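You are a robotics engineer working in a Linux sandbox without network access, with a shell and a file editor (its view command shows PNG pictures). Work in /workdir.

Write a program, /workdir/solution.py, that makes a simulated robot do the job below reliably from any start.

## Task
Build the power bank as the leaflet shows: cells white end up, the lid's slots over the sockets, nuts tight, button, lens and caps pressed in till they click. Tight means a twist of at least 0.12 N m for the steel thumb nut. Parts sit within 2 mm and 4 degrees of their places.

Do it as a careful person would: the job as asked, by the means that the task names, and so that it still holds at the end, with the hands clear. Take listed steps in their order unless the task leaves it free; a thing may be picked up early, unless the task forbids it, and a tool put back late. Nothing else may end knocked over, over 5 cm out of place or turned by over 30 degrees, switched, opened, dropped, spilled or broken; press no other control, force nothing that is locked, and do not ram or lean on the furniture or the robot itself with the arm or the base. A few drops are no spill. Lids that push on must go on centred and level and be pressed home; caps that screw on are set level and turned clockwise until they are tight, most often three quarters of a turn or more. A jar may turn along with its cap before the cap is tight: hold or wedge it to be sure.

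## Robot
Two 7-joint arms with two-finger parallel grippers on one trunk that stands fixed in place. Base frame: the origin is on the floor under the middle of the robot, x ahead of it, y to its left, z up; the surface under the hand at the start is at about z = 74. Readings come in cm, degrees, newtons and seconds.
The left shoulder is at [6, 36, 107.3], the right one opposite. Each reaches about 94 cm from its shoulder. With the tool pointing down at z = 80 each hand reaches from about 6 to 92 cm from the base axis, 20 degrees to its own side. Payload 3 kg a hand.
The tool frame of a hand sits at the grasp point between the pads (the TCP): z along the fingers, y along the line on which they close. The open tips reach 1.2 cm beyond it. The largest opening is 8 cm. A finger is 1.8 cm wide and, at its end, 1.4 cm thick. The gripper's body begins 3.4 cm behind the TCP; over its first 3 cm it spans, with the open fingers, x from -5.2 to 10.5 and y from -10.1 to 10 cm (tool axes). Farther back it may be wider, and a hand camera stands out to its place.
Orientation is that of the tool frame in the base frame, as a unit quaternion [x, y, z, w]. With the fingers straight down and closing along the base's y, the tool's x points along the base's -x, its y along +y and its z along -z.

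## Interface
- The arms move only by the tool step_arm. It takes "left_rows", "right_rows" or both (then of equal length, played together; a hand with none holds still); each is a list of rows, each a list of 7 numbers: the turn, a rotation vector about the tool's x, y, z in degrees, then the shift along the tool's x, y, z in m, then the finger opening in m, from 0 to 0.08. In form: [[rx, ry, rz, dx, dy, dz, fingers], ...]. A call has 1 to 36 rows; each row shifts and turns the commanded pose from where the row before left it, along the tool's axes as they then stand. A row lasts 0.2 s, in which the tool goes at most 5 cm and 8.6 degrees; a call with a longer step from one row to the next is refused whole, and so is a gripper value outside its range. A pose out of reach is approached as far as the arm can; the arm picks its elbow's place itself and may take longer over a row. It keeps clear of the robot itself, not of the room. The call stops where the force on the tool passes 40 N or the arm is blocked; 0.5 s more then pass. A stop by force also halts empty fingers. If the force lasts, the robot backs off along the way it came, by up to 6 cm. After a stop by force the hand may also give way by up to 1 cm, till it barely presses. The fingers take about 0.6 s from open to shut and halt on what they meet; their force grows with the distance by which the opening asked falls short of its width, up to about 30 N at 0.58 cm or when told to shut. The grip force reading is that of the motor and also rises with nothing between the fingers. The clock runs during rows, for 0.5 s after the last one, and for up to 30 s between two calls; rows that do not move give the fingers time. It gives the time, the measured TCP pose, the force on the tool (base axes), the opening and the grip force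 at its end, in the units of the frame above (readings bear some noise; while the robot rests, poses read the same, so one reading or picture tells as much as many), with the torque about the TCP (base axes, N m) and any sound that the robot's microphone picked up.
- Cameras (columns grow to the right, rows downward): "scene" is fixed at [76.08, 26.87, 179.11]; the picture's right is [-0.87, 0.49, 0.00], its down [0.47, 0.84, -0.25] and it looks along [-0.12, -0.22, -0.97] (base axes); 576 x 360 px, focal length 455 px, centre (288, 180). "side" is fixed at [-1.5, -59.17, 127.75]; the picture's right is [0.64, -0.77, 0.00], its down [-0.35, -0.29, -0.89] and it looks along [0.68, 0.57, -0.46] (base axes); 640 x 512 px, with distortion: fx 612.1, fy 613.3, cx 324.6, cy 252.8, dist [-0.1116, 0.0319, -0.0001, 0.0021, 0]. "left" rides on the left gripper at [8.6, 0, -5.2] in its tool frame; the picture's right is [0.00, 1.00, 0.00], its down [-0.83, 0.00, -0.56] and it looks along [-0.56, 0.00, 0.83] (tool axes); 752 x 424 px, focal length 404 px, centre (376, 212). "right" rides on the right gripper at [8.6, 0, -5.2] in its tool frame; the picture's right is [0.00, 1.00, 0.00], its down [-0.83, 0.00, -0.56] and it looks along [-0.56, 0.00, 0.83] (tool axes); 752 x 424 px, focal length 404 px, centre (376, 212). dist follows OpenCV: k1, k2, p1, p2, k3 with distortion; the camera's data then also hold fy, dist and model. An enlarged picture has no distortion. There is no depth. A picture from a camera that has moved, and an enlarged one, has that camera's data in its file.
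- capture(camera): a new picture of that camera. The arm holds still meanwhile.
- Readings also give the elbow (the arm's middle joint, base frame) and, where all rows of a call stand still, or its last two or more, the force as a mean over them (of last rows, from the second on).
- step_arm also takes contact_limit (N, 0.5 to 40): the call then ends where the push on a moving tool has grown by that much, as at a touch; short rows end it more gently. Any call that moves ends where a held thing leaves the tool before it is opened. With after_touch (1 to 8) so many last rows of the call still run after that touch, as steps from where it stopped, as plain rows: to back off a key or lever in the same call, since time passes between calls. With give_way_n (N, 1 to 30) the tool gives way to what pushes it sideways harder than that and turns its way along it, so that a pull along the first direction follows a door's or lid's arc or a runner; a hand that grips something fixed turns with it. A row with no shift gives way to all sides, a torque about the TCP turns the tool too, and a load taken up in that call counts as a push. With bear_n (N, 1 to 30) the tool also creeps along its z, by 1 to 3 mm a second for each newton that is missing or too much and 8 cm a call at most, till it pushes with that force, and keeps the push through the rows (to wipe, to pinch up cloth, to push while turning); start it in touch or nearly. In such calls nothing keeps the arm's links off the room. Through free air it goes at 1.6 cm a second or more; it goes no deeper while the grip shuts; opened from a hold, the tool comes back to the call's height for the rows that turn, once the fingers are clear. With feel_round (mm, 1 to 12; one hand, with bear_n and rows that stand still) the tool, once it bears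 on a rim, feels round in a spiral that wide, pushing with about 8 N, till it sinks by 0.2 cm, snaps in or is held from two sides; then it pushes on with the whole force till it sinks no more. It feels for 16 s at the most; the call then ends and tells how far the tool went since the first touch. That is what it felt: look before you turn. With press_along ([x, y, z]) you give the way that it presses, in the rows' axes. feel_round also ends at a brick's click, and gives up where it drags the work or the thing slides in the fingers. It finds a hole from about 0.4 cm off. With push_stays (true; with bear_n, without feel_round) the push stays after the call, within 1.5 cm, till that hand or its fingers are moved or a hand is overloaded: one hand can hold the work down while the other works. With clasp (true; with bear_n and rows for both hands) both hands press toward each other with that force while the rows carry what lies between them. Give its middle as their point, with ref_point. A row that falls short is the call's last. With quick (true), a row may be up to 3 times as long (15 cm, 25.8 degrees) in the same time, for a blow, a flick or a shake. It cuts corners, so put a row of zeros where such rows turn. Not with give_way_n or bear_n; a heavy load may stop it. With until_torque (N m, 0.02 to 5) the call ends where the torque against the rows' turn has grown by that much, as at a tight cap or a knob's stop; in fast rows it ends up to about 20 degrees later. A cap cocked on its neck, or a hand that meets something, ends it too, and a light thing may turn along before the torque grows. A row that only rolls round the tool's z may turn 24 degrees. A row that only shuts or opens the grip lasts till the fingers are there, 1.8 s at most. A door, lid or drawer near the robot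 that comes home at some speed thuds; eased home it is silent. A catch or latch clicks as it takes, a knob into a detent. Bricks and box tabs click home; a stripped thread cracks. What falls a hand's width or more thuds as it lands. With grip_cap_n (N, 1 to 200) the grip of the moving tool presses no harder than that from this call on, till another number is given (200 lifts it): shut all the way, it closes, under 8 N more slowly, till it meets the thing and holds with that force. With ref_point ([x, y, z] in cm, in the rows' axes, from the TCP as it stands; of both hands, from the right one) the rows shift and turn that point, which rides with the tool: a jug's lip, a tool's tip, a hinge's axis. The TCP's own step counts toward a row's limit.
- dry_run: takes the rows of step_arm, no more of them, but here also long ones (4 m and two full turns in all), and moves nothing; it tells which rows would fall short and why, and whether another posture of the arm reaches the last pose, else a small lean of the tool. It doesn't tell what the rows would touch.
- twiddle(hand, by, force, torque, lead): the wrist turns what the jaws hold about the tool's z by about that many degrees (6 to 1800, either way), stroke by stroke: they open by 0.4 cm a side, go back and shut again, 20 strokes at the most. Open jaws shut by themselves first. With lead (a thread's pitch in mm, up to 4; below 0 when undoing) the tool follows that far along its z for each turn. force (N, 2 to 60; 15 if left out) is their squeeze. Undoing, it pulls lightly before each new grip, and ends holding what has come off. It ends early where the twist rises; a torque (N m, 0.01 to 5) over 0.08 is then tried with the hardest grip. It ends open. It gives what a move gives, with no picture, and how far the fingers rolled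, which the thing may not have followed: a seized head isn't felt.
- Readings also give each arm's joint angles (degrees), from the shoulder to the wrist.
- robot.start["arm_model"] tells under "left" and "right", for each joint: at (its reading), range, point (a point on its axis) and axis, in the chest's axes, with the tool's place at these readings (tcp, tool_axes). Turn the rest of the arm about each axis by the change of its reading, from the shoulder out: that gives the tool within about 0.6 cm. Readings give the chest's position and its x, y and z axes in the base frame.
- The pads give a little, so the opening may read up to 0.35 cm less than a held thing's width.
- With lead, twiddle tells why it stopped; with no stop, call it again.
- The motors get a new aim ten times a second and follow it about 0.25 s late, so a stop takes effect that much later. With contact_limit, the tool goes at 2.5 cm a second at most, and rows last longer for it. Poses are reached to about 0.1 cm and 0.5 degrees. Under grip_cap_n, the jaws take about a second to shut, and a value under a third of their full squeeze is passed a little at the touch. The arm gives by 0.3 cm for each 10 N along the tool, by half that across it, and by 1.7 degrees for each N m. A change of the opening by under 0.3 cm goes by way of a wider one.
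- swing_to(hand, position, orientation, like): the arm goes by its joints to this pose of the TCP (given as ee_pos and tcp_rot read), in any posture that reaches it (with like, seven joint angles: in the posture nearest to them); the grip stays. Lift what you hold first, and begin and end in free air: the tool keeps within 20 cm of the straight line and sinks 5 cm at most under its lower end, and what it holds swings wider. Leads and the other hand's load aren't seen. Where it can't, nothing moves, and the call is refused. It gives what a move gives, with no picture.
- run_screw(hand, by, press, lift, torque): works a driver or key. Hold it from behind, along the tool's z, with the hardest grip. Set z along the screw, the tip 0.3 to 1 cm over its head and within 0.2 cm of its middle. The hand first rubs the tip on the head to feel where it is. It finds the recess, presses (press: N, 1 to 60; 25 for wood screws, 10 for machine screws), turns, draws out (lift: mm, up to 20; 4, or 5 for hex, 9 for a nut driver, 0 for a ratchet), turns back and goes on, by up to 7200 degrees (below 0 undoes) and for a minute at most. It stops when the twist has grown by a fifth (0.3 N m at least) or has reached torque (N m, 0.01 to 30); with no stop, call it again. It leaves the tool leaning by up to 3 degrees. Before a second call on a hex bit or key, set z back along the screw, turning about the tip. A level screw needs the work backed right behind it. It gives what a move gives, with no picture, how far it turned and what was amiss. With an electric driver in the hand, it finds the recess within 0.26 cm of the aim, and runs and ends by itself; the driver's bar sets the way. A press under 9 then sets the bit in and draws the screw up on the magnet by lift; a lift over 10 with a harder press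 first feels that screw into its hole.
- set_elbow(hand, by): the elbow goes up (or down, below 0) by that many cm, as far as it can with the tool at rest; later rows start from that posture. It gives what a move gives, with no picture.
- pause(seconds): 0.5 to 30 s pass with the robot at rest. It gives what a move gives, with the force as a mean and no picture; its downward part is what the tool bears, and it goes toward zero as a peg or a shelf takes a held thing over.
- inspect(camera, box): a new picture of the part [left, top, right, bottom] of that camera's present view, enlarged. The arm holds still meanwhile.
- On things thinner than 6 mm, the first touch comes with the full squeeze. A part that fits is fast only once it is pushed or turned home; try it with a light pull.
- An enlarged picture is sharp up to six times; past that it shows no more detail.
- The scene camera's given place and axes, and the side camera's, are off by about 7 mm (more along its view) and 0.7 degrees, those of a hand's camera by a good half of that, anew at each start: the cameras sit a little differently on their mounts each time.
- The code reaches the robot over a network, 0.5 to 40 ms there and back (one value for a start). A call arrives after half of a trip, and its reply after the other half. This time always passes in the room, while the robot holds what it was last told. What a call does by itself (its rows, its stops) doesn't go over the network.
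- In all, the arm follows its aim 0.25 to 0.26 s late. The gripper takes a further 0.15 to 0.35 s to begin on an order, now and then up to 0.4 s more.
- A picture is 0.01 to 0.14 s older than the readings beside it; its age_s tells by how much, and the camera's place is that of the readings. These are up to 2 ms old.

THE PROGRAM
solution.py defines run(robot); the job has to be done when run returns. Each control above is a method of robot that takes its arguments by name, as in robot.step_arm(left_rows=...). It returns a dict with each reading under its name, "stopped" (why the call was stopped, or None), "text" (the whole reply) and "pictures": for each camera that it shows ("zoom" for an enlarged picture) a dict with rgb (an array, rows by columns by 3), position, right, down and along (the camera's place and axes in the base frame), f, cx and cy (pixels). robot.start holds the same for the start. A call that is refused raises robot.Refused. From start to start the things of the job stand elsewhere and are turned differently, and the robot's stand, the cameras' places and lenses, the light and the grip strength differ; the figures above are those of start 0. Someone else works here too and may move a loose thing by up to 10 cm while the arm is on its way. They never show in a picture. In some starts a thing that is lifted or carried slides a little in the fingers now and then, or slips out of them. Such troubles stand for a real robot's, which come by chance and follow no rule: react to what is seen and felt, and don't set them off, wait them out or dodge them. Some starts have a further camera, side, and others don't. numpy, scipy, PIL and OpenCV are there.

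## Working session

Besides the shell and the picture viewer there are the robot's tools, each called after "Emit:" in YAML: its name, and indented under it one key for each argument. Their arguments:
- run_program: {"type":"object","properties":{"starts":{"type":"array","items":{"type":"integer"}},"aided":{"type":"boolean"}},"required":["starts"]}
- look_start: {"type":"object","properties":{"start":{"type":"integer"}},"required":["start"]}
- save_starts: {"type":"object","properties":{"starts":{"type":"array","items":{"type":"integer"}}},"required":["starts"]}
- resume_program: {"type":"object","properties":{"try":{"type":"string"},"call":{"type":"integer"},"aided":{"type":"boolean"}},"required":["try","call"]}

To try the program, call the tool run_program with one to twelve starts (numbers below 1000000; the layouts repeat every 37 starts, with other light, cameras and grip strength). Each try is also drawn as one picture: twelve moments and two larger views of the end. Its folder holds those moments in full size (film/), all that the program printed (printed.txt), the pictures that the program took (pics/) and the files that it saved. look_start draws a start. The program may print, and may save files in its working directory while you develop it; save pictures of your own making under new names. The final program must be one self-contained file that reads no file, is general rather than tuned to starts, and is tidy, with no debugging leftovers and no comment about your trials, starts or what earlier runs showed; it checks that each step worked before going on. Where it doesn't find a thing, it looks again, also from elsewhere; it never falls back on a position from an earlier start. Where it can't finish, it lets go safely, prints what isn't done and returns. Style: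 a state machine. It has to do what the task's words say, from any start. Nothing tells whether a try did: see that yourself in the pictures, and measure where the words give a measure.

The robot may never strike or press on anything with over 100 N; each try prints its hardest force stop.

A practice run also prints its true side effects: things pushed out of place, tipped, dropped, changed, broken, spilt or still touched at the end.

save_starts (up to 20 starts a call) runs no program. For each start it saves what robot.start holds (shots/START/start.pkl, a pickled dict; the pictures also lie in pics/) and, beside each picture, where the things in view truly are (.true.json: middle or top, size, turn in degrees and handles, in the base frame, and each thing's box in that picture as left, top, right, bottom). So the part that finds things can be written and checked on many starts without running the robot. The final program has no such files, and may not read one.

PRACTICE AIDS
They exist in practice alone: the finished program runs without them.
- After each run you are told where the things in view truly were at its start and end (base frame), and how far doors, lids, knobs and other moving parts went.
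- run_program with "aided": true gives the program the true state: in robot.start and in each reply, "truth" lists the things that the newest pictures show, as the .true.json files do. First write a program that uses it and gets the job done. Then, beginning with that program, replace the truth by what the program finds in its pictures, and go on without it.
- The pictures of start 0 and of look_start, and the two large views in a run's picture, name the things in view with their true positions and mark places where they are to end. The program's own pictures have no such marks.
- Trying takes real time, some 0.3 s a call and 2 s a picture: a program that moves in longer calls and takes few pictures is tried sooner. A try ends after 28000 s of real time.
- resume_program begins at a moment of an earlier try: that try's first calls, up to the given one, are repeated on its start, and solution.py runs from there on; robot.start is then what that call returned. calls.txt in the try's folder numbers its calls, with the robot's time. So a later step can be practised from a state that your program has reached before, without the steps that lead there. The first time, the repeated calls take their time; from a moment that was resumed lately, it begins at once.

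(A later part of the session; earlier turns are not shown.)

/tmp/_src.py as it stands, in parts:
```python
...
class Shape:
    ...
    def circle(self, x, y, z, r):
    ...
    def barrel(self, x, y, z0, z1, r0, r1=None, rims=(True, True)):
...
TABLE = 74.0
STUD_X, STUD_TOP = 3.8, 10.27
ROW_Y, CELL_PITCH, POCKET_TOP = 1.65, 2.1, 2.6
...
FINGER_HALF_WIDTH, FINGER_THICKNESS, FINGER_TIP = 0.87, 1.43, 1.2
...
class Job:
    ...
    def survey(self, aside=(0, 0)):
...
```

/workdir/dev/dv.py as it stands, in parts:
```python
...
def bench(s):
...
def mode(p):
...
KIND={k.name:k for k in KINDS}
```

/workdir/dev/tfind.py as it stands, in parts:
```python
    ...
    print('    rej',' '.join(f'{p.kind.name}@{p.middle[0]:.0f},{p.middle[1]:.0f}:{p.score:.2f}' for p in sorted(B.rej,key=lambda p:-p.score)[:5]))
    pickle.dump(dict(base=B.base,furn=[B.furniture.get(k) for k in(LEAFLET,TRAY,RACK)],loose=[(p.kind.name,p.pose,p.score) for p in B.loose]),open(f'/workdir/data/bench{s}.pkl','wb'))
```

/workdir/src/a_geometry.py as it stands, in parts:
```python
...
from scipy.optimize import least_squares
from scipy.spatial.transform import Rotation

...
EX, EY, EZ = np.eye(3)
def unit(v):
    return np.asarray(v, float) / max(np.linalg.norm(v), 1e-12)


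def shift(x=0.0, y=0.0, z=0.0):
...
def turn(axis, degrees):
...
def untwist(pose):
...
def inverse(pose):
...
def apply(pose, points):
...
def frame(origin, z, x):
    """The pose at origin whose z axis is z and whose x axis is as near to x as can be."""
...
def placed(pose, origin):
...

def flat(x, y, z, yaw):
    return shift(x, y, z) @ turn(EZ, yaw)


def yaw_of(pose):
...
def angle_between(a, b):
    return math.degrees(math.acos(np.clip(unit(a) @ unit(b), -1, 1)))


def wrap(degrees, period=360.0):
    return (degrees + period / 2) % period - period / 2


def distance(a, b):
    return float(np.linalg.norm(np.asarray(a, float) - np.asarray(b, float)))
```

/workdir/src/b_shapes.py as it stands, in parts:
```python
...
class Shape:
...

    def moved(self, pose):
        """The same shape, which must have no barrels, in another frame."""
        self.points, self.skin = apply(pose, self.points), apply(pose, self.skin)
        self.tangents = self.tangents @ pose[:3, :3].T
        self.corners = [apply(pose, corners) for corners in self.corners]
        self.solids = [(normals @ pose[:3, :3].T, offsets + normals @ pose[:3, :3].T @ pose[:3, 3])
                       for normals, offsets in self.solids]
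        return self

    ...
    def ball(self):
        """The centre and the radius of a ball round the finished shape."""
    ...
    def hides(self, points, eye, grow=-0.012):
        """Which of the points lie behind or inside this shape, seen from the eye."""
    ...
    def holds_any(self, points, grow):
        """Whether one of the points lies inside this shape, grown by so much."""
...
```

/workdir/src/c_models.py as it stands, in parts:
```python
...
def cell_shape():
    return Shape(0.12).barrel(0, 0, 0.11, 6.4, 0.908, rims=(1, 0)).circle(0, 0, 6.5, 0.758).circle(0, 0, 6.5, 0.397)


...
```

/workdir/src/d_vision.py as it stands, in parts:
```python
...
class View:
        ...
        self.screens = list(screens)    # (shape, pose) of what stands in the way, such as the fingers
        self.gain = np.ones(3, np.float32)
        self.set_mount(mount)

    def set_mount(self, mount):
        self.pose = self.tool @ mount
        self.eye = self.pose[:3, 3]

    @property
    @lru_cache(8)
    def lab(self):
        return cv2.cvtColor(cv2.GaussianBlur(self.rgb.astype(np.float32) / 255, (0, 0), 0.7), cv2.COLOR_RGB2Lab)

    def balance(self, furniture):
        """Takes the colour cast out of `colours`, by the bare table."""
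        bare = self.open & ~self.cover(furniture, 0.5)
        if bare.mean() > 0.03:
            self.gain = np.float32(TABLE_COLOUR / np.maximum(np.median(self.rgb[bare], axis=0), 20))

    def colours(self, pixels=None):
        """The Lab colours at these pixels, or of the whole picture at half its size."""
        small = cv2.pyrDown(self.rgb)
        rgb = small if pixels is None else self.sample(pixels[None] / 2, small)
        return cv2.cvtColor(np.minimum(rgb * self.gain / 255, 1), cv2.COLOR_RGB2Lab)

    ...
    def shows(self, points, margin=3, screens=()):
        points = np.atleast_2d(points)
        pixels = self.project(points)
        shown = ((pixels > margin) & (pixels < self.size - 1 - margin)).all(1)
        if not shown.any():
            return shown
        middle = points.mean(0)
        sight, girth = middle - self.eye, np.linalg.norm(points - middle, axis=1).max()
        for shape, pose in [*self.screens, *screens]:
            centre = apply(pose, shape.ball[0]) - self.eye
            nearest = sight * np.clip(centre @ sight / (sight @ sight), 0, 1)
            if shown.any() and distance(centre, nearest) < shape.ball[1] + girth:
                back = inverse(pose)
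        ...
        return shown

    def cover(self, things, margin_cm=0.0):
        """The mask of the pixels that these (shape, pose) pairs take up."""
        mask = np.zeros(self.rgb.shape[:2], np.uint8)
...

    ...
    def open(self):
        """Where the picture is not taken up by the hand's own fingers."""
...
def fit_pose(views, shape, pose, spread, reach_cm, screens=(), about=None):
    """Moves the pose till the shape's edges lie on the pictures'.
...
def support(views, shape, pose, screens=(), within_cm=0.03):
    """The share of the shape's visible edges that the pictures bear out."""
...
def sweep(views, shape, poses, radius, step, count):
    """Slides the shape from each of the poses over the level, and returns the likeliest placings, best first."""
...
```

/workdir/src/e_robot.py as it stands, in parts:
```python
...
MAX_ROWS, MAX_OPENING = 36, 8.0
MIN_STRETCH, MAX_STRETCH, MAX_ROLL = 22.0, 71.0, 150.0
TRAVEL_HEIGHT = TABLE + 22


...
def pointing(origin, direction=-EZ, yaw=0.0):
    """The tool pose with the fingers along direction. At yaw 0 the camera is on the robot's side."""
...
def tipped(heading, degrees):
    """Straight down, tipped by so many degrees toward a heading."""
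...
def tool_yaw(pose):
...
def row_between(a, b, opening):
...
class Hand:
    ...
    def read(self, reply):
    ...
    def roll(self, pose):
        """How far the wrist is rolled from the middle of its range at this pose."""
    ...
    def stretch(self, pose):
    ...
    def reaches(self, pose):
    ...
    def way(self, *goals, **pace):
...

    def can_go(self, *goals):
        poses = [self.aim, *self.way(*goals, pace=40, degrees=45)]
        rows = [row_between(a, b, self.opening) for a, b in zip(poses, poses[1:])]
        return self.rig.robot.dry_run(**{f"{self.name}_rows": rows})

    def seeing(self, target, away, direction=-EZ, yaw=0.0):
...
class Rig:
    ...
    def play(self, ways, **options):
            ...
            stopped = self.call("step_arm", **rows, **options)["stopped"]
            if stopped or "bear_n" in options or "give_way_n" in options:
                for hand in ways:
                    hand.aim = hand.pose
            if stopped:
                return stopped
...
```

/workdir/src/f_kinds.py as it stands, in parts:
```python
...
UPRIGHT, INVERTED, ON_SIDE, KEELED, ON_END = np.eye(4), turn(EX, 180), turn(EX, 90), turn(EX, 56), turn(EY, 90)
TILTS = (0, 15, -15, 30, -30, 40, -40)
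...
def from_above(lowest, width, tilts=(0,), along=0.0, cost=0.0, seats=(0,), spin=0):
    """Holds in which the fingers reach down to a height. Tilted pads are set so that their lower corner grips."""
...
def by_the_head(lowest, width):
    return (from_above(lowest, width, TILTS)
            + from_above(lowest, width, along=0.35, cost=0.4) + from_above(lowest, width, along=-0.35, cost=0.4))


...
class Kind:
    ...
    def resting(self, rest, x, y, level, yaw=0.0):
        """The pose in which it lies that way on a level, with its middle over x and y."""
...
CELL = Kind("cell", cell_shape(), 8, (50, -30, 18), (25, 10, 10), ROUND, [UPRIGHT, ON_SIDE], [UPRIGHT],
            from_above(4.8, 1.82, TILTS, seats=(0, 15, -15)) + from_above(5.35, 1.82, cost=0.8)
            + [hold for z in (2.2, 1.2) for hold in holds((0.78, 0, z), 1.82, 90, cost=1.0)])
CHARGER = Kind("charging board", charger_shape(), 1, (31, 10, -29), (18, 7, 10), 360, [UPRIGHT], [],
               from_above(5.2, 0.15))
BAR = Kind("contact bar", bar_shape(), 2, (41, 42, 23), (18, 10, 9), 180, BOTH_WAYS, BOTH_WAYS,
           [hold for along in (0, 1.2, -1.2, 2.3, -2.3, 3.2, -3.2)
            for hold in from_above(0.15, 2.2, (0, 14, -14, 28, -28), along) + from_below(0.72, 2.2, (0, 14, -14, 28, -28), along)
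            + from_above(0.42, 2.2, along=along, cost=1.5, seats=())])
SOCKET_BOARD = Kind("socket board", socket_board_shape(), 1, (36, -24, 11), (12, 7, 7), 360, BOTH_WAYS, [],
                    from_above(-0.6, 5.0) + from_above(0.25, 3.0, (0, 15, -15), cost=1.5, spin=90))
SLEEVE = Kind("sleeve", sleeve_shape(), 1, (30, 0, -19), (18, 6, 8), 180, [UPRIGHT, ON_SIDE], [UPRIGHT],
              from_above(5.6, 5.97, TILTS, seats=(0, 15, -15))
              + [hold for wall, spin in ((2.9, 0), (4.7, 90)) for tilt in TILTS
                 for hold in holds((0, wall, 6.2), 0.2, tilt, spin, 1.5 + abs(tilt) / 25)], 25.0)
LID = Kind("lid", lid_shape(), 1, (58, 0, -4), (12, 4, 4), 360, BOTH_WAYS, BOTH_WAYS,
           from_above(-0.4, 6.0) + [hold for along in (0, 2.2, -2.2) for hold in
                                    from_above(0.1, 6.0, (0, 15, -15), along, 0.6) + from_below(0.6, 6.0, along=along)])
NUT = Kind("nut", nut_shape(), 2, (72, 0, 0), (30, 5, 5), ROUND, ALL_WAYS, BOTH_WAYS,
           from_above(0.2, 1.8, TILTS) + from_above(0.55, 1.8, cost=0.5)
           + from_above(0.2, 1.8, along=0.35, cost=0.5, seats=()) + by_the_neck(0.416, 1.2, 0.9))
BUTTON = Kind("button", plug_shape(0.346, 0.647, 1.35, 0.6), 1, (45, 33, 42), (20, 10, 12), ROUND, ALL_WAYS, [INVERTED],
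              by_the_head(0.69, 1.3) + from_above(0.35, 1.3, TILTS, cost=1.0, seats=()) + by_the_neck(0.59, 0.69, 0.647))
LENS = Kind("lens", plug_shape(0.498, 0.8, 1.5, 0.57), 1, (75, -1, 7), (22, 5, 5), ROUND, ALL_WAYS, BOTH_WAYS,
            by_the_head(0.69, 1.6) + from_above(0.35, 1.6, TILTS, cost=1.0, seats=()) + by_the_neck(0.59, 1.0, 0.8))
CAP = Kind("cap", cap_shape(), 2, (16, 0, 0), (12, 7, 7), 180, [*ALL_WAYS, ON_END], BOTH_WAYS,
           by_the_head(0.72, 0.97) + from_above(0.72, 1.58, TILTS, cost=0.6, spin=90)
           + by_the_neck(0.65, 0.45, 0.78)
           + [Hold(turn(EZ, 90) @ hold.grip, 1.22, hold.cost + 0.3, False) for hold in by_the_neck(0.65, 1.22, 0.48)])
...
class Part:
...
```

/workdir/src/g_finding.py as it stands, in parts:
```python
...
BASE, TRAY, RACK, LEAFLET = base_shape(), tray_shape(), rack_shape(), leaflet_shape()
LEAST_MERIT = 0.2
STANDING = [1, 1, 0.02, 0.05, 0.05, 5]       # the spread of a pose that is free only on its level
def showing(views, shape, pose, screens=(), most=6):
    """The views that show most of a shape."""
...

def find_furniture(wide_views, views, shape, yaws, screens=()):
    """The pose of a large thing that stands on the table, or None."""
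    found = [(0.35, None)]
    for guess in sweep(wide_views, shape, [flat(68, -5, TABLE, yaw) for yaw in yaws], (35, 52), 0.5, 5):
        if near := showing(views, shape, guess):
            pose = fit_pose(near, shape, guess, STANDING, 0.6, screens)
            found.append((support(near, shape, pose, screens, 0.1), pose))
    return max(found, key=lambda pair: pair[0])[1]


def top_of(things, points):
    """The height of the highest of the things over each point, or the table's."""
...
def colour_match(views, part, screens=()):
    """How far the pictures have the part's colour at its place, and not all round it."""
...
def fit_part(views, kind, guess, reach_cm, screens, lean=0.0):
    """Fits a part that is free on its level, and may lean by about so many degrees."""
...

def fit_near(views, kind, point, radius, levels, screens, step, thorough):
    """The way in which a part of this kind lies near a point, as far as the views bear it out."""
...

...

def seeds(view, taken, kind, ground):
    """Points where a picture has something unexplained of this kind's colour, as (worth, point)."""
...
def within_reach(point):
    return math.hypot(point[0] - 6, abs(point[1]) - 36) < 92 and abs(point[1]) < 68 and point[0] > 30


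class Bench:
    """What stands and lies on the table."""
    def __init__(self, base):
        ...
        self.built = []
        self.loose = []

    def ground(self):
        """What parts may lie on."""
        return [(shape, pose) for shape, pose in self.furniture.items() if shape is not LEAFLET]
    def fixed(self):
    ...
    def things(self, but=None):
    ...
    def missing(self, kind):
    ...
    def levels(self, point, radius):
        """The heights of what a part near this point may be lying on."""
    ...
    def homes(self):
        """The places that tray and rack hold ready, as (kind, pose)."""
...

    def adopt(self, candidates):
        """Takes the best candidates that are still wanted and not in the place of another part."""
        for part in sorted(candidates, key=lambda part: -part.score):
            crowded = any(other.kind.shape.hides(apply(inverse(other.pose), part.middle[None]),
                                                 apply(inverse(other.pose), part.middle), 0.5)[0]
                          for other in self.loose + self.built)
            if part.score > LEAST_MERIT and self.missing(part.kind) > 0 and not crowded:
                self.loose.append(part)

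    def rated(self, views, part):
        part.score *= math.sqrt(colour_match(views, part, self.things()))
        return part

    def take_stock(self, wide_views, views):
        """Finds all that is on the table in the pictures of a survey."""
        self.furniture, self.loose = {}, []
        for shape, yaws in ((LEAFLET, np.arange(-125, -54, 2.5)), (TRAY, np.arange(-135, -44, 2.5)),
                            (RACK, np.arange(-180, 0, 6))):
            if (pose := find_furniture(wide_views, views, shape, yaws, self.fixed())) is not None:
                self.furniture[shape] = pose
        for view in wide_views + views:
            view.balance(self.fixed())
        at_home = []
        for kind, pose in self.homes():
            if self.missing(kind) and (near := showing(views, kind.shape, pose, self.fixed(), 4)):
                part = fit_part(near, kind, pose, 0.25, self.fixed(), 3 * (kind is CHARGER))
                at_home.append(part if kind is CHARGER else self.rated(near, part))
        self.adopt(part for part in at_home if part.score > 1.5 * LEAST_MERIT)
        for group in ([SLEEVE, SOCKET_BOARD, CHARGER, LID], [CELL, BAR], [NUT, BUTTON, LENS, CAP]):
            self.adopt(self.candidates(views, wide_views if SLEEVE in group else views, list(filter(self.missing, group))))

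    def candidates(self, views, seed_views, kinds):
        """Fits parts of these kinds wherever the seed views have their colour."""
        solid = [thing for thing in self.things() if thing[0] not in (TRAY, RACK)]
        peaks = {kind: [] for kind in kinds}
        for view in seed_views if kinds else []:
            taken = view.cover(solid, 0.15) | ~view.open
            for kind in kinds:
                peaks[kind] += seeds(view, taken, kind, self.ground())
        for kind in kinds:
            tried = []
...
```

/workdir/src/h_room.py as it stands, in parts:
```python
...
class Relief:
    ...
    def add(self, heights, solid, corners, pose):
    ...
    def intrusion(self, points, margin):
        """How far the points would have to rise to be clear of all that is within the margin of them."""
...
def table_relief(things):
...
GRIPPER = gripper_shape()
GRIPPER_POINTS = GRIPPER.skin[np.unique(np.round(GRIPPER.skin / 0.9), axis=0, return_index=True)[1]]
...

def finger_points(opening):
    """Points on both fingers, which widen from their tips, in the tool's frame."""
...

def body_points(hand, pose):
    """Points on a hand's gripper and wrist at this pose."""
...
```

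```bash
cd /workdir; export OMP_NUM_THREADS=1; python3 - <<'E'
p='src/a_geometry.py'; s=open(p).read()
s=s.replace('''def flat(x''','''def raised(pose, by):
    return shift(0, 0, by) @ pose


def flat(x''')
s=s.replace('''def wrap(''','''def turn_between(a, b):
    return float(np.linalg.norm(untwist(inverse(a) @ b)[3:]))


def wrap(''')
s=s.replace("from scipy.spatial.transform","from scipy.spatial import ConvexHull\nfrom scipy.spatial.transform")
s=s.replace('''    return np.asarray(v, float) / max(np.linalg.norm(v), 1e-12)''','''    return np.asarray(v, float) / max(math.hypot(*v), 1e-12)''')
s=s.replace('''math.acos(np.clip(unit(a) @ unit(b), -1, 1))''','''math.acos(max(-1.0, min(unit(a) @ unit(b), 1.0)))''')
s=s.replace('''    return float(np.linalg.norm(np.asarray(a, float) - np.asarray(b, float)))
''','''    return math.dist(a, b)
''')
open(p,'w').write(s)

p='src/b_shapes.py'; s=open(p).read()
s=s.rstrip()+'''


def in_sight(points, eye, things, grow=0.04):
    """Which of the points the eye sees past these things, each a (shape, pose)."""
    shown = np.ones(len(points), bool)
    if len(points):
        middle = points.mean(0)
        sight, girth = middle - eye, np.linalg.norm(points - middle, axis=1).max()
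        for shape, pose in things:
            centre = apply(pose, shape.ball[0]) - eye
            nearest = sight * max(0.0, min(centre @ sight / (sight @ sight), 1.0))
            if shown.any() and distance(centre, nearest) < shape.ball[1] + girth:
                back = inverse(pose)
                shown[shown] = ~shape.hides(apply(back, points[shown]), apply(back, eye), grow)
    return shown


'''
s=s.replace('''    def moved(self''','''    def hull(self, corners):
        """A convex solid with no edges to look for."""
        planes = np.unique(ConvexHull(corners).equations.round(6), axis=0)
        self.solids.append((planes[:, :3], -planes[:, 3]))
        return self

    def moved(self''')
open(p,'w').write(s)

p='src/d_vision.py'; s=open(p).read()
a=s.index("        if not shown.any():\n            return shown"); b=s.index("    def cover")
s=s[:a]+"        shown[shown] = in_sight(points[shown], self.eye, [*self.screens, *screens])\n        return shown\n\n"+s[b:]
open(p,'w').write(s)

p='src/e_robot.py'; s=open(p).read()
s=s.replace("TRAVEL_HEIGHT = TABLE + 22\n","")
s=s.replace('''    def can_go(self, *goals):
        poses = [self.aim, *self.way(*goals, pace=40, degrees=45)]
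        rows = [row_between(a, b, self.opening) for a, b in zip(poses, poses[1:])]
        return self.rig.robot.dry_run(**{f"{self.name}_rows": rows})
''','''    def settle(self, goal, point=(0, 0, 0), within=0.05, **options):
        """Goes to the goal, and corrects the aim till a point of the tool is where it should be."""
        stopped = self.move(goal, rest=2, **options)
        for share in (0.85, 0.5, 0.4, 0.4):
            miss = apply(self.pose, point) - apply(goal, point)
            if stopped or np.abs(miss).max() < within or np.abs(miss).max() > 1:
                break
            self.aim = shift(*(share * miss)) @ self.aim
            stopped = self.move(goal, **options)
        return stopped

    def grip(self, force):
        self.move(opening=0, grip_cap_n=force)

    def can_go(self, *goals):
        poses = [self.aim, *self.way(*goals, pace=25, degrees=30)]
        rows = [row_between(a, b, self.opening) for a, b in zip(poses, poses[1:])]
        return "every row is in reach" in self.rig.robot.dry_run(**{f"{self.name}_rows": rows})["text"]
''')
s=s.replace('''            if stopped or "bear_n" in options or "give_way_n" in options:
                for hand in ways:
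                    hand.aim = hand.pose
''','''            if stopped or "bear_n" in options:
                for hand in ways:
                    kept_turn = "row's line" in str(stopped) and turn_between(hand.aim, hand.pose) < 0.8
                    hand.aim = placed(hand.aim, hand.pose[:3, 3]) if kept_turn else hand.pose
''')
open(p,'w').write(s)

p='src/h_room.py'; s=open(p).read()
a=s.index("def finger_points"); b=s.index("def body_points")
s=s[:a]+'''@cache
def finger_points(width, opening):
    """Points on the room that the fingers, which widen from their tips, sweep between two openings (tool's frame)."""
    square = [(a, b) for a in np.linspace(-1, 1, 7) for b in np.linspace(0, 1, 8)]
    rim = [(a, b) for a, b in square if abs(a) == 1 or b in (0, 1)]
    points = np.array([(a * (FINGER_HALF_WIDTH + 0.045 * up),
                        width / 2 + b * ((opening - width) / 2 + min(FINGER_THICKNESS + 0.31 * up, 2.65)), FINGER_TIP - up)
                       for up in np.arange(0, 4.7, 0.33) for a, b in (rim if up else square)])
    return np.vstack([points, points * [1, -1, 1]])


@cache
def finger_room(width, opening):
    left, right = np.split(finger_points(width, opening), 2)
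    return Shape().hull(left).hull(right)


def grippers_clash(link, a, b):
    """Whether two grippers would touch. `link` is b's pose in a's frame; a and b are their (width, opening)."""
    for pose, own, other in ((link, a, b), (inverse(link), b, a)):
        fingers = np.vstack([apply(pose @ shift(0, 0, -back), finger_points(*other)) for back in (0, 1.5)])
        body = apply(pose, GRIPPER_POINTS)
        if (finger_room(*own).holds_any(fingers, 0.05) or GRIPPER.holds_any(np.vstack([fingers, body]), 0.8)
                or finger_room(*own).holds_any(body, 0.8)):
            return True
    return False


'''+s[b:]
open(p,'w').write(s)

p='src/f_kinds.py'; s=open(p).read()
s=s.replace('''+ from_above(0.42, 2.2, along=along, cost=1.5, seats=())])''','''+ from_above(0.35, 2.2, along=along, cost=0.3)])''')
s=s.replace('''    return (from_above(lowest, width, TILTS)
''','''    return (from_above(lowest, width, TILTS, seats=TILTS)
''')
s=s.replace("from_above(0.72, 1.58, TILTS, cost=0.6, spin=90)","from_above(0.72, 1.58, TILTS, cost=0.6, seats=TILTS, spin=90)")
s=s.replace('''    @property
    def skin(self):
        return apply(self.pose, self.kind.shape.skin)
''','''    @property
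    def skin(self):
        return apply(self.pose, self.kind.shape.skin)

    def hidden(self, eye, things):
        """The share of it that these things hide from an eye."""
        points = self.skin[::1 + len(self.kind.shape.skin) // 40]
        return 1 - in_sight(points + 0.25 * EZ, eye, things, 0.2).mean()
''')
open(p,'w').write(s)

p='src/g_finding.py'; s=open(p).read()
s=s.replace('''def find_furniture(wide_views, views, shape, yaws, screens=()):
    """The pose of a large thing that stands on the table, or None."""
    found = [(0.35, None)]
    for guess in sweep(wide_views, shape, [flat(68, -5, TABLE, yaw) for yaw in yaws], (35, 52), 0.5, 5):
        if near := showing(views, shape, guess):
            pose = fit_pose(near, shape, guess, STANDING, 0.6, screens)
            found.append((support(near, shape, pose, screens, 0.1), pose))
    return max(found, key=lambda pair: pair[0])[1]
''','''def find_furniture(wide_views, views, shape, yaws, screens=(), last_seen=None):
    """The pose of a large thing that stands on the table, or None."""
    def fitted(guess):
        near = showing(views, shape, guess)
        pose = fit_pose(near, shape, guess, STANDING, 0.6, screens) if near else guess
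        return (support(near, shape, pose, screens, 0.1) if near else 0.0), pose

    found = [(0.35, None)] + ([] if last_seen is None else [fitted(last_seen)])
    if found[-1][0] < 0.55:
        found += map(fitted, sweep(wide_views, shape, [flat(68, -5, TABLE, yaw) for yaw in yaws], (35, 52), 0.5, 5))
    return max(found, key=lambda pair: pair[0])[1]
''')
a=s.index("def fit_near"); b=s.index("def seeds")
s=s[:a]+'''def fit_near(views, kind, point, radius, levels, screens, step, thorough, hunch=None):
    """The way in which a part of this kind lies near a point, as far as the views bear it out."""
    def fits(rests, levels, step, lean, count):
        turn_step = float(np.clip(math.degrees(4 * step / kind.size), 7.5, 20 - lean))
        for rest in rests:
            poses = [kind.resting(rest, *point[:2], level, yaw) for level in levels for yaw in kind.yaws(rest, turn_step)]
            for guess in sweep(views, kind.shape, poses, radius, step, count):
                yield fit_part(views, kind, guess, (1.3 + 0.15 * lean) * step, screens, lean)

    best = max(fits(kind.rests, levels, step, 0, 2), key=lambda part: part.evidence)
    if thorough and best.score < 0.8:
        askew = max([*(fit_part(views, kind, pose, 2 * step, screens, 6) for pose in (best.pose, hunch) if pose is not None),
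                     *fits(kind.rests, levels[:1], max(step, 0.1), 4, 7 if kind.small else 2),
                     *fits(kind.odd_rests, levels[:1], max(step, 0.1), 6, 2)], key=lambda part: part.evidence)
        if askew.evidence > best.evidence and askew.score > best.score + 0.08:
            return askew
    return best


'''+s[b:]
s=s.replace("abs(point[1]) < 68 and point[0] > 30","abs(point[1]) < 68 and point[0] > 34")
s=s.replace('''        self.loose = []

    def ground''','''        self.loose = []
        self.doubtful = []          # likenesses of parts that were passed over for better ones

    def ground''')
a=s.index("    def adopt"); b=s.index("    def candidates")
s=s[:a]+'''    def adopt(self, candidates):
        """Takes the best candidates that are still wanted and not in the place of another part."""
        for part in sorted(candidates, key=lambda part: (-part.sure, -part.score)):
            if part.score > LEAST_MERIT and self.missing(part.kind) > 0 and not crowded(part, self.loose + self.built):
                part.sure |= not part.kind.small and part.kind is not BAR and part.pose[2, 2] > 0.995 and part.score > 0.45
                self.loose.append(part)
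            elif part.score > LEAST_MERIT:
                part.sure = False
                self.doubtful.append(part)

    def suspect(self, kind):
        """The thing to have a close look at next, when a part of this kind is wanted."""
        own = [part for part in self.loose if part.kind is kind]
        if own:
            return next((part for part in own if not part.sure), None)
        known = self.built + [part for part in self.loose if part.sure]
        return max((part for part in self.loose + self.doubtful
                    if part.kind in lookalikes(kind) and not part.sure and not crowded(part, known)),
                   key=lambda part: part.score + 0.1 * (part.kind is kind), default=None)

    def replace(self, suspect, part):
        """Takes note of what a close look has shown in a suspect's place: a part, or None."""
        def others(parts):
            return [other for other in parts if other.kind not in lookalikes(suspect.kind)
                    or distance(other.middle, suspect.middle) > 0.8]

        parts, self.loose, self.doubtful = others(self.loose), [], others(self.doubtful)
        self.adopt(parts + ([part] if part else []))

    def rated(self, views, part):
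        part.score *= math.sqrt(colour_match(views, part, self.things()))
        return part

    def confirmed(self, views, part):
        """The part as these views show it near the pose it is thought to have."""
        near = showing(views, part.kind.shape, part.pose, self.fixed(), 4)
        if not near:
            return Part(part.kind, part.pose)
        seen = fit_part(near, part.kind, part.pose, 0.25, self.fixed(), 3 * (part.kind is CHARGER))
        seen = seen if part.kind is CHARGER else self.rated(near, seen)
        if part.sure and distance(seen.middle, part.middle) < 0.15:
            seen.pose, seen.sure = part.pose, True
        return seen

    def take_stock(self, wide_views, views):
        """Finds all that is on the table in the pictures of a survey."""
        furniture, known = self.furniture, [part for part in self.loose if part.sure]
        self.furniture, self.loose, self.doubtful = {}, [], []
        for shape, yaws in ((LEAFLET, np.arange(-125, -54, 2.5)), (TRAY, np.arange(-135, -44, 2.5)),
                            (RACK, np.arange(-180, 0, 6))):
            if (pose := find_furniture(wide_views, views, shape, yaws, self.fixed(), furniture.get(shape))) is not None:
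                self.furniture[shape] = pose
        for view in wide_views + views:
            view.balance(self.fixed())
        for expected in (known, [Part(kind, pose) for kind, pose in self.homes()]):
            seen = [self.confirmed(views, part) for part in expected if self.missing(part.kind)]
            self.adopt(part for part in seen if part.score > 1.75 * LEAST_MERIT)
        for group in ([SLEEVE, SOCKET_BOARD, CHARGER, LID], [CELL, BAR], [NUT, BUTTON, LENS, CAP]):
            self.adopt(self.candidates(views, wide_views if SLEEVE in group else views, list(filter(self.missing, group))))

'''+s[b:]
s=s.replace('''class Bench:''','''def crowded(part, others):
    """Whether a part's middle lies in or right beside one of the others."""
    return any(other.kind.shape.holds_any(apply(inverse(other.pose), part.middle[None]), 0.5) for other in others)


def lookalikes(kind):
    return (NUT, LENS) if kind in (NUT, LENS) else (kind,)


class Bench:''')
open(p,'w').write(s)
E
cat > src/i_plan.py <<'E'
# ----------------------------------------------------------------------------------------------
# The leaflet's steps, and the search for the cheapest run of moves that gets a part to its place
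# ----------------------------------------------------------------------------------------------

@dataclass(eq=False)
class Step:
    kind: Kind
    place: tuple        # in the base's frame
    entry: float        # how far over its place the part begins to fit closely
    drop: float         # from how far over its place it may be let go
    stand: float        # how far over its place it may be when it meets something, and still be rightly entered


LID_SEAT = 8.87
STEPS = [
    *(Step(CELL, (k * CELL_PITCH, y, 1.1), 1.5, 1.3, 0.5) for y in (ROW_Y, -ROW_Y) for k in (-1.5, 1.5, -0.5, 0.5)),
    Step(CHARGER, (0, 0, 1.1), 1.6, 1.45, 0.5),
    *(Step(BAR, (0, y, 7.03), 0.8, 0.85, 0.3) for y in (ROW_Y, -ROW_Y)),
    Step(SOCKET_BOARD, (0, 0, 7.89), 2.4, 1.3, 0.5),
    Step(SLEEVE, (0, 0, 1.1), 7.0, 0.1, 0.18),
    Step(LID, (0, 0, LID_SEAT), 1.45, 0.75, 0.3),
    *(Step(NUT, (x, 0, LID_SEAT + 0.72), 0.75, 0.3, 0.64) for x in (-STUD_X, STUD_X)),
    Step(BUTTON, (-1.3, 1.7, 9.13), 0.5, 0.15, 0.36),
    Step(LENS, (1.3, 1.7, 9.03), 0.6, 0.15, 0.4),
    *(Step(CAP, (x, -1.7, 9.1), 0.5, 0.15, 0.3) for x in (-1.3, 1.3)),
]
FITS = [(0.7, 0.35, 0.0), (0.45, 0.15, 0.7), (0.22, 0.08, 2.0)]     # a finger's gap, its margin, and their cost
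MAX_TILT, MAX_SLOPE = 52, 20
HAND_OVER_COST, PUT_DOWN_COST, DRAG_COST = 4.0, 3.0, 14.0
MEETING_POINT = np.array([52.0, -2.0, TABLE + 24])


@dataclass(eq=False)
class Held:
    hand: Hand
    kind: Kind
    hold: Hold

    @property
    def part(self):
        return Part(self.kind, self.hand.pose @ inverse(self.hold.grip))


@dataclass(eq=False)
class Move:
    name: str
    cost: float
    hand: Hand
    tool: np.ndarray        # the hand's pose at the moment that matters
    opening: float
    part: Part              # and the part's
    result: object          # a Held, a loose Part, or None when the part is in its place
    rise: float = 0.0       # how far over that pose the fingers have to stay


def hover_over(tool):
    """The pose over this one at which the fingers are above every loose thing."""
    return raised(tool, max(4.0, TABLE + 10.2 - tool[2, 3]))


class Site:
    """The surroundings of a point on the table."""

    def __init__(self, things, centre, radius=12):
        self.things = things
        self.fine, self.coarse = Relief(things, centre, radius, 0.05), Relief(things, centre, radius + 28, 0.25)

    def stance(self, hand, tool, width, drop=0.0, fits=FITS):
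        """The best (cost, opening, rise) with which a hand fits at a pose, or at most `drop` over it. None if it can't."""
        options = []
        for gap, margin, cost in fits:
            opening = min(width + 2 * gap, MAX_OPENING)
            rise = max(self.fine.intrusion(apply(tool, finger_points(width, opening)), margin) + 0.1, 0.0)
            if rise <= drop:
                options.append((cost + 2.5 * rise, opening, rise))
                if not rise:
                    break
        if options and self.coarse.intrusion(body_points(hand, tool), 0.75) + 0.15 <= min(options)[2]:
            return min(options)
        return None


def cheapest(moves):
    return min(filter(None, moves), key=lambda move: move.cost, default=None)


class Planner:
    def __init__(self, rig, bench, step, place, barred):
        self.rig, self.bench, self.step, self.place = rig, bench, step, place
        self.kind = step.kind
        self.barred = barred        # (hand, pose) that the arms have turned out not to reach
        self.site, self.seat = cache(self.site), cache(self.seat)

    def site(self, part):
        """The surroundings of a loose part, or with None those of the step's place."""
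        return Site(self.bench.things(but=part), self.place[:3, 3] if part is None else part.middle)

    def allowed(self, hand, tool):
        return hand.reaches(tool) and not any(hand is other and distance(tool[:3, 3], pose[:3, 3]) < 2.5
                                              and turn_between(tool, pose) < 22 for other, pose in self.barred)

    def strain(self, hand, tool):
        """How awkward a pose near the table is for a hand, or None if it won't do."""
        tilt, slope = angle_between(tool[:3, 2], -EZ), abs(90 - angle_between(tool[:3, 1], EZ))
        if tilt > MAX_TILT or slope > MAX_SLOPE or not self.allowed(hand, tool):
            return None
        return tilt / 30 + slope / 10 + 0.25 * max(0.0, hand.stretch(tool) - 66) + abs(hand.roll(tool)) / 200

    def at(self, name, site, hand, hold, part, pose, result, drop=0.0):
        """The move in which a hand has this hold on a part at a pose, or None."""
        tool = pose @ hold.grip
        if (strain := self.strain(hand, tool)) is not None and (stance := site.stance(hand, tool, hold.width, drop)):
            return Move(name, strain + stance[0], hand, tool, stance[1], part or Part(self.kind, pose), result, stance[2])
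        return None

    def pick(self, part, hand, hold):
        site, held, best = self.site(part), Held(hand, self.kind, hold), None
        moves = filter(None, (self.at("pick", site, hand, hold, part, part.pose @ t, held) for t in self.kind.turns))
        for move in sorted(moves, key=lambda move: move.cost):
            if best is None or move.cost + hold.cost < best.cost:
                move.cost += hold.cost + 3 * part.hidden((hover_over(move.tool) @ hand.mount)[:3, 3], site.things)
                best = cheapest([best, move])
        return best

    def seat(self, hand, hold, pose=None):
        poses = [self.place @ t for t in self.kind.turns] if pose is None else [pose.pose]
        return cheapest(self.at("seat", self.site(None), hand, hold, None, pose, None, self.step.drop)
                        for pose in poses if hold.seats)

    @cached_property
    def free_site(self):
        """The middle of the widest bare patch of table that both hands reach, and its surroundings."""
        relief = table_relief(self.bench.things())
        room = cv2.distanceTransform(np.uint8(relief.widened[0] < 0.1), cv2.DIST_L2, 5) * relief.pitch
        spots = np.array(list(itertools.product(range(41, 66), range(-26, 20))), float)
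        column, row = np.round((spots - relief.corner) / relief.pitch).astype(int).T
        spot = spots[np.argmax(np.minimum(room[row, column], 11) - 0.08 * np.linalg.norm(spots - (52, -4), axis=1))]
        return spot, Site(self.bench.things(), spot)

    def put_down(self, held, rest):
        spot, site = self.free_site
        parts = [Part(self.kind, self.kind.resting(rest, *spot, TABLE, yaw)) for yaw in range(0, 360, 15)]
        move = cheapest(self.at("put_down", site, held.hand, held.hold, part, part.pose, part, 0.15)
                        for part in parts if site.fine.intrusion(part.skin, 1.0) < 0.05)
        if move:
            move.cost += PUT_DOWN_COST
        return move

    def hand_over(self, held, hold):
        giver, taker = held.hand, self.rig.other(held.hand)
        own, other = ((h.width, min(h.width + 1.2, MAX_OPENING)) for h in (held.hold, hold))
        grips = [t @ hold.grip for t in self.kind.turns]
        for grip in sorted(grips, key=lambda grip: -grip[:3, 0] @ held.hold.grip[:3, 0] + 2 * grip[:3, 2] @ held.hold.grip[:3, 2]):
            apart = angle_between(grip[:3, 2], held.hold.grip[:3, 2])
            if apart > 75 and not grippers_clash(inverse(held.hold.grip) @ grip, own, other):
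                across = giver.side * (grip[:3, 2] - held.hold.grip[:3, 2])
                level = frame(MEETING_POINT, EY, -EX) @ inverse(frame(self.kind.middle, across, held.hold.grip[:3, 0]))
                moves = []
                for angle in range(0, 360, 15):
                    pose = shift(*MEETING_POINT) @ turn(EY, angle) @ shift(*-MEETING_POINT) @ level
                    tools = [(giver, pose @ held.hold.grip), (taker, pose @ grip)]
                    if all(tool[2, 2] < 0.15 and abs(tool[0, 2]) < 0.6 and abs(hand.roll(tool)) < 130
                           and self.allowed(hand, tool) for hand, tool in tools):
                        cost = sum(abs(tool_yaw(tool)) / 150 + abs(tool[0, 2]) for _, tool in tools) + (180 - apart) / 60
                        moves.append(Move("hand_over", HAND_OVER_COST + hold.cost + cost, taker, pose @ grip, other[1],
                                          Part(self.kind, pose), Held(taker, self.kind, hold)))
                if moves:
                    return cheapest(moves)
        return None

    def drag(self, part):
        """Slides a flat part, under the closed fingertips, to where it can be gripped."""
        site = Site(self.bench.things(but=part), part.middle, 24)
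        rest = UPRIGHT if part.pose[2, 2] > 0 else INVERTED
        holds = [hold for hold in self.kind.holds if hold.cost < 0.4]
        stuck = site.fine.intrusion(part.skin, 0)
        for length in (4, 6, 9, 13, 18):
            moves = []
            for heading in range(0, 360, 15):
                slide = length * turn(EZ, yaw_of(part.pose) + heading)[:3, 0]
                end = Part(self.kind, self.kind.resting(rest, *(part.middle + slide)[:2], TABLE, yaw_of(part.pose)))
                if (site.fine.intrusion(end.skin, 0.3) < 0.05
                        and all(site.fine.intrusion(part.skin + t * slide, 0) < max(stuck, 0) + 0.1 for t in np.linspace(0.1, 1, 10))
                        and any((move := self.at("pick", site, hand, hold, end, end.pose, None)) and move.cost < 1.5
                                for hand in self.rig.hands for hold in holds)):
                    moves.append(self.pressing(site, part, end, slide))
            if move := cheapest(moves):
                return move
        return None

    def pressing(self, site, part, end, slide):
        moves = []
        for hand, along, tilt, yaw in itertools.product(self.rig.hands, (0, 1.5, -1.5, 3, -3), (0, 20, 32, 44), (0, 90, 180, 270)):
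            point = part.middle + along * part.pose[:3, 0]
            point[2] = top_of([part.body], point[None])[0] + FINGER_HALF_WIDTH * math.sin(math.radians(tilt))
            heading = hand.heading(point) if tilt else yaw_of(part.pose)
            tool = pointing(point, tipped(heading, tilt), heading + yaw) @ shift(0, 0, -FINGER_TIP)
            if (strain := self.strain(hand, tool)) is not None and all(
                    site.stance(hand, shift(*(t * slide)) @ tool, 0.0, fits=[(0, 0.15, 0)]) for t in (0, 0.3, 0.6, 1)):
                lever = abs(along) * (1.2 - unit(slide) @ part.pose[:3, 0] * np.sign(along))
                moves.append(Move("drag", DRAG_COST + strain + 0.3 * lever, hand, tool, 0.0, part, end))
        return cheapest(moves)

    def outlook(self, node):
        """A lower bound of what it still costs to get a part in."""
        if node is None:
            return 0.0
        move = isinstance(node, Held) and self.seat(node.hand, node.hold)
        return min(move.cost if move else math.inf, self.least + PUT_DOWN_COST * isinstance(node, Held))

    @cached_property
    def least(self):
        move = cheapest(self.seat(hand, hold) for hand in self.rig.hands for hold in self.kind.holds)
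        return move.cost if move else 0.0

    def options(self, node):
        """What may follow on a node, as (its least cost, what it leads to, the function that works it out)."""
        if isinstance(node, Held):
            yield 0.0, None, partial(self.seat, node.hand, node.hold)
            for k, rest in enumerate(self.kind.parks):
                yield PUT_DOWN_COST + self.least, k, partial(self.put_down, node, rest)
            for hold in self.kind.holds:
                held = Held(self.rig.other(node.hand), self.kind, hold)
                yield HAND_OVER_COST + hold.cost + self.outlook(held), (held.hand, hold), partial(self.hand_over, node, hold)
        else:
            for hand, hold in itertools.product(self.rig.hands, self.kind.holds):
                yield hold.cost + self.outlook(Held(hand, self.kind, hold)), (hand, hold), partial(self.pick, node, hand, hold)
            if self.kind is BAR and node.sure:
                yield DRAG_COST, node, partial(self.drag, node)

    def route(self, starts):
        """The cheapest moves from one of these nodes (loose parts, or a held one) to the place, or None."""
        queue, reached, order = [], set(), itertools.count()

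        def offer(node, spent, moves):
            for bound, key, work_out in self.options(node):
                heapq.heappush(queue, (spent + bound, next(order), spent, moves, key, work_out))

        for start in starts:
            offer(start, 0.0, [])
        while queue:
            _, _, spent, moves, key, work_out = heapq.heappop(queue)
            if key in reached:
                continue
            if work_out is None and key is None:
                return moves
            if work_out is None:
                reached.add(key)
                offer(moves[-1].result, spent, moves)
            elif move := work_out():
                spent += move.cost
                heapq.heappush(queue, (spent + self.outlook(move.result), next(order), spent, [*moves, move], key, None))
        return None


E
sed -i 's/    def seat(self, hand, hold, pose=None):/    def seat(self, hand, hold, target=None):/; s/if pose is None else \[pose.pose\]/if target is None else [target.pose]/' src/i_plan.py
cat > dev/tplan.py <<'E'
exec(open('/workdir/dev/dv.py').read())
class FakeRobot:
    start=dict(pictures={h:dict(f=403.7,cx=376,cy=212,rgb=np.zeros((424,752,3))) for h in('left','right')},left_ee_pos=[42,40,108],right_ee_pos=[42,-40,108],left_tcp_rot=[0,1,0,0],right_tcp_rot=[0,1,0,0],left_width=8,right_width=8,left_ft_force=[0,0,0],right_ft_force=[0,0,0])
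def desc(m): return f"{m.name[:4]}{m.hand.name[0].upper()}"+(f"t{angle_between(m.tool[:3,2],-EZ):.0f}" if angle_between(m.tool[:3,2],-EZ)>5 else '')+(f"^{m.rise:.2f}" if m.rise>.01 else '')
def simulate(s,verbose):
    B=bench(s); rig=Rig(FakeRobot); out=[s]; T=time.time()
    for p in B.loose: p.sure=True
    for step in STEPS:
        t=time.time(); place=B.base@shift(*step.place); P=Planner(rig,B,step,place,[])
        own=[p for p in B.loose if p.kind is step.kind]; r=P.route(own)
        if r is None: out.append(f"**{step.kind.name} NONE {[(mode(p),p.middle.round(1).tolist()) for p in own]}"); B.loose=[p for p in B.loose if p not in own[:1]]
        else:
            B.loose.remove(r[0].part); cost=sum(m.cost for m in r)
            if verbose or (len(r)>2 and not(step.kind in(BUTTON,LENS) and len(r)==3 and r[1].name=='hand_over')) or cost>7.5 or time.time()-t>4: out.append(f"{step.kind.name[:4]}{mode(r[0].part)}:"+'>'.join(map(desc,r))+f"={cost:.1f}"+(f"({time.time()-t:.0f}s)" if time.time()-t>2 else ''))
        B.built.append(Part(step.kind,place))
    print(*out,f'{time.time()-T:.0f}s',flush=True)
if __name__=='__main__':
    for s in sys.argv[1:]: simulate(abs(int(s)),int(s)<0)
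E
python3 dev/tplan.py -185 -191
```

```text
185 cell+z:pickL>seatL=0.2 cell+z:pickL>seatL=0.4 cell+z:pickL>seatL=0.1 cell+z:pickL>seatL=0.2 cell+z:pickL>seatL=1.0 cell+z:pickL>seatL=1.0 cell+z:pickR>seatR^1.15=4.4 cell+z:pickR>seatR^1.15=4.4 char+z:pickR>seatR^1.30=4.5 cont+z:pickR>seatR^0.22=1.6 cont+z:dragR>pickR>seatR^0.61=18.4 sock+z:pickR>seatR^0.70=2.1 slee+z:pickL>seatL=0.8 lid+z:pickR>seatR=0.9 nut+z:pickL>seatL=0.0 nut+z:pickL>seatL=0.0 butt-z:pickR>handLt90>seatL=4.4 lens+z:pickL>seatL=0.1 cap+z:pickR>seatR=0.9 cap+z:pickR>seatR=2.2 4s
191 cell+z:pickL>seatL=0.2 cell+z:pickR>seatR=0.3 cell+z:pickL>seatL=0.1 cell+z:pickL>seatL=0.1 cell+z:pickL>seatL=1.0 cell+z:pickL>seatL=1.0 cell+z:pickL>seatL^1.15=4.0 cell+z:pickL>seatL^1.15=4.6 char+z:pickR>seatR^1.30=4.8 cont+z:pickL>seatL^0.22=1.0 **contact bar NONE [('+z', [71.4, -4.1, 74.5])] sock+z:pickR>seatR^0.70=2.1 slee+z:pickL>seatL=1.1 lid+z:pickR>seatR=0.9 nut+z:pickL>seatL=0.0 nut+z:pickL>seatL=0.2 butt-z:pickR>handLt90>seatL=4.1 lens+y~34:pickRt26>seatRt30=3.3 cap+z:pickL>seatL=1.6 cap+z:pickR>seatR=3.4 3s
```

```bash
cd /workdir; export OMP_NUM_THREADS=1; python3 - <<'E'
p='src/c_models.py'; s=open(p).read()
s=s.replace("""    return Shape(0.12).barrel(0, 0, 0.11, 6.4, 0.908, rims=(1, 0)).circle(0, 0, 6.5, 0.758).circle(0, 0, 6.5, 0.397)""","""    shape = Shape(0.12).barrel(0, 0, 0.11, 6.4, 0.908, rims=(1, 0)).barrel(0, 0, 6.4, 6.5, 0.908, 0.758, rims=(0, 1))
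    return shape.circle(0, 0, 6.5, 0.397)""")
open(p,'w').write(s)
p='dev/tfind.py'; s=open(p).read()
s=s.replace("    pickle.dump(","""    msg=[]
    for c in (o.get('close',[]) if 'cal' in o and 'mount' in o['cal']['left'] else []):
        k=KIND[c['kind']]; m=apply(c['pose'],k.middle); p=min([p for p in B.loose if p.kind in lookalikes(k)],key=lambda p:distance(p.middle,m))
        if k is CHARGER or distance(p.middle,m)>1: continue
        f=max([fit_near(c['views'],q,p.middle,.7,B.levels(m,.45*k.size+.2),B.things(but=p),.05 if k.small else .15,True,p.pose) for q in lookalikes(k)],key=lambda f:f.score); f.sure=True
        B.replace(p,f if f.score>.58 else None); msg.append(f'{f.kind.name[:4]}{mode(f)}:{f.score:.2f}')
    print('    close',*msg)
    pickle.dump(""")
open(p,'w').write(s)
E
(python3 dev/tfind.py 191 197 198 199 185 186 187 188 189 190 ) > /tmp/a.txt 2>&1 &
(python3 dev/tfind.py 200 202 205 207 192 193 194 195 196) > /tmp/b.txt 2>&1; wait; cat /tmp/a.txt /tmp/b.txt | grep -v "rej\|close $" | cut -c1-230
python3 dev/tplan.py 185 186 187 188 189 190 191 192 193 > /tmp/a.txt 2>&1 &  python3 dev/tplan.py 194 195 196 197 198 199 200 202 205 207 > /tmp/b.txt 2>&1; wait; cat /tmp/a.txt /tmp/b.txt
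```

```text
Traceback (most recent call last):
  File "/workdir/dev/tfind.py", line 9, in <module>
    o=scene(s); t=time.time(); B=Bench(o['base']); B.take_stock(o['fulls'],o['tiles'])
  File "<string>", line 69, in scene
TypeError: list indices must be integers or slices, not str
200 t 35 MB 323 maxerr [] missing []
    min big (0.61, 'socket board') contact bar+z~15:0.91 cap+z:0.83 cap+z:0.79 button-z:0.69 nut+z:0.63 lens-z:0.63 nut+z:0.58
Traceback (most recent call last):
  File "/workdir/dev/tfind.py", line 19, in <module>
    B.replace(p,f if f.score>.58 else None); msg.append(f'{f.kind.name[:4]}{mode(f)}:{f.score:.2f}')
    ~~~~~~~~~^^^^^^^^^^^^^^^^^^^^^^^^^^^^^^
  File "/tmp/_src.py", line 1179, in replace
    self.adopt(parts + ([part] if part else []))
    ~~~~~~~~~~^^^^^^^^^^^^^^^^^^^^^^^^^^^^^^^^^^
  File "/workdir/dev/tfind.py", line 4, in ad
  File "/tmp/_src.py", line 1154, in adopt
    for part in sorted(candidates, key=lambda part: (-part.sure, -part.score)):
                ~~~~~~^^^^^^^^^^^^^^^^^^^^^^^^^^^^^^^^^^^^^^^^^^^^^^^^^^^^^^^^
  File "/tmp/_src.py", line 1154, in <lambda>
    for part in sorted(candidates, key=lambda part: (-part.sure, -part.score)):
                                                     ^^^^^^^^^^
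TypeError: The numpy boolean negative, the `-` operator, is not supported, use the `~` operator or the logical_not function instead.
185 cont+z:dragR>pickR>seatR^0.61=18.4 4s
186 cell+z:pickLt15>put_Lt15>pickL>seatL^1.25=9.1 **cap NONE [('+z', [78.2, -5.0, 74.6])] 3s
187 cell+z:pickLt15>put_Lt15>pickR>seatR^1.25=9.6 **charging board NONE [] cont+z:dragR>pickR>seatR^0.32=17.0 **contact bar NONE [('+z', [94.3, -37.8, 74.4])] nut+z:pickR>put_R>pickR>seatR=3.9 **cap NONE [('+z', [64.0, -18.1, 74.6])] 4s
188 **charging board NONE [('+z', [92.0, 43.3, 77.0])] cont-z:pickR>handLt90>seatL^0.61=6.5 **button NONE [('-z', [62.3, -11.4, 74.7])] 3s
189 cell+z:pickLt15>put_Lt15>pickL>seatL^1.25=8.9 **charging board NONE [('+z', [53.0, 15.9, 77.5])] cont+z:pickLt28>put_Lt28>pickR>seatR^0.61=8.9 3s
190 **cell NONE [('+z', [70.7, 7.4, 77.7]), ('+z', [70.5, 11.8, 77.7]), ('+z', [75.3, 12.0, 77.7]), ('+z', [87.2, 8.8, 77.2]), ('+z', [64.3, -1.9, 77.2]), ('+z', [82.6, 10.5, 77.2]), ('+z', [68.7, 26.3, 77.2]), ('+z', [72.7, 26.4, 77.2])] cell+z:pickL>put_L>pickR>seatR=4.4 cell+z:pickL>put_L>pickR>seatR=4.2 cell+z:pickL>put_L>pickR>seatR=4.0 cell+z:pickLt15>put_Lt15>pickR>seatR^1.25=9.6 cell+z:pickLt30>put_Lt30>pickR>seatR^1.25=11.4 **charging board NONE [('+z', [86.0, -27.1, 77.4])] cont-z:pickLt14>handRt90>seatR^0.32=9.4 cont-z:pickRt14>handLt90>put_L>pickR>seatR^0.61=13.0(2s) slee+z:pickL>put_L>pickR>seatR=7.0 butt-z:pickLt22>handRt90>seatRt15=7.9 cap+z:pickRt40>put_Rt40>pickR>seatR=10.4 8s
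191 **contact bar NONE [('+z', [71.4, -4.1, 74.5])] 3s
192 cont+z:dragRt20>pickR>seatR^0.61=20.6 **nut NONE [('+z', [78.4, -4.6, 74.7])] 3s
193 cont-z:pickL>handRt90>seatR^0.61=6.7 slee+z:pickR>put_R>pickR>seatR=6.4 **lens NONE [('-z', [71.2, -13.0, 74.9])] **cap NONE [('-z', [65.4, -13.8, 74.6])] 4s
194 **charging board NONE [] nut+z:pickRt15>put_Rt15>pickR>seatR=4.8 4s
195 **charging board NONE [('+y', [81.1, 38.9, 73.9])] cont-z:pickR>handLt90>seatL^0.61=6.6 **cap NONE [('+z', [73.0, -4.2, 74.6])] 3s
196 **cell NONE [] **charging board NONE [] cont-z:pickR>handLt90>seatL^0.32=5.8 cont+z:pickR>put_R>pickR>seatR^0.61=7.4 slee+z:pickLt30>put_Lt30>pickL>seatL=7.7 **lens NONE [('-z', [73.6, -7.6, 74.6])] 4s
197 cont+z:dragR>pickR>seatR^0.32=17.4 **contact bar NONE [('+z', [79.9, -15.7, 74.4])] nut+z:pickL>put_L>pickR>seatR=4.0 4s
198 cell+z:pickLt40>put_Lt40>pickL>seatL^1.25=12.5 **lens NONE [('+y~34', [55.0, -30.2, 74.7])] **cap NONE [('+y', [74.1, -14.9, 74.5])] 3s
199 cell+z:pickL>put_L>pickR>seatR^1.25=7.6 **nut NONE [('+z', [66.9, 8.5, 74.6])] 4s
200 **cell NONE [('+z', [68.2, 5.5, 77.7]), ('+z', [74.5, 13.2, 77.7]), ('+z', [69.8, 14.1, 77.7]), ('+z', [69.0, 9.8, 77.7]), ('+z', [73.7, 8.9, 77.7]), ('+z', [84.1, 0.7, 77.2]), ('+z', [61.5, 18.0, 77.2]), ('+z', [82.6, 21.3, 77.2])] cell+z:pickL>put_L>pickR>seatR=4.8 cell+z:pickL>put_L>pickR>seatR=4.2 cell+z:pickL>put_L>pickR>seatR^1.25=8.3 cell+z:pickLt30>put_Lt30>pickR>seatR^1.25=11.4 **charging board NONE [('+z', [86.0, -27.0, 77.5])] slee+z:pickLt15>put_Lt15>pickR>seatR=8.8 **lens NONE [('-z', [87.9, -15.6, 74.8])] cap+z:pickRt40>put_Rt40>pickR>seatR=11.0 5s
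202 cell+z:pickLt15>put_Lt15>pickR>seatR^1.25=9.8 cont+y~16:dragR>pickR>seatR^0.32=17.7 **contact bar NONE [('-z', [87.6, -24.0, 74.4])] lens-z:pickR>handLt90>put_L>pickR>seatR=7.1 cap+z:pickRt40>put_Rt40>pickR>seatR=10.9 3s
205 **cell NONE [] **charging board NONE [('+z', [85.5, -29.5, 77.4])] cont+z:dragR>pickR>put_R>pickR>seatR^0.61=21.4 slee+z:pickL>put_L>pickR>seatR=6.8 nut+z:pickLt15>put_Lt15>pickR>seatR=5.1 **nut NONE [('+y', [75.9, -54.1, 74.9])] 3s
207 cell+z:pickL>put_L>pickR>seatR^1.25=7.3 **button NONE [('-z', [66.2, -54.1, 74.7])] lens-z:pickR>handLt90>put_L>pickR>seatR=7.3 cap-z:pickL>handRt90>seatR=6.2 3s
```

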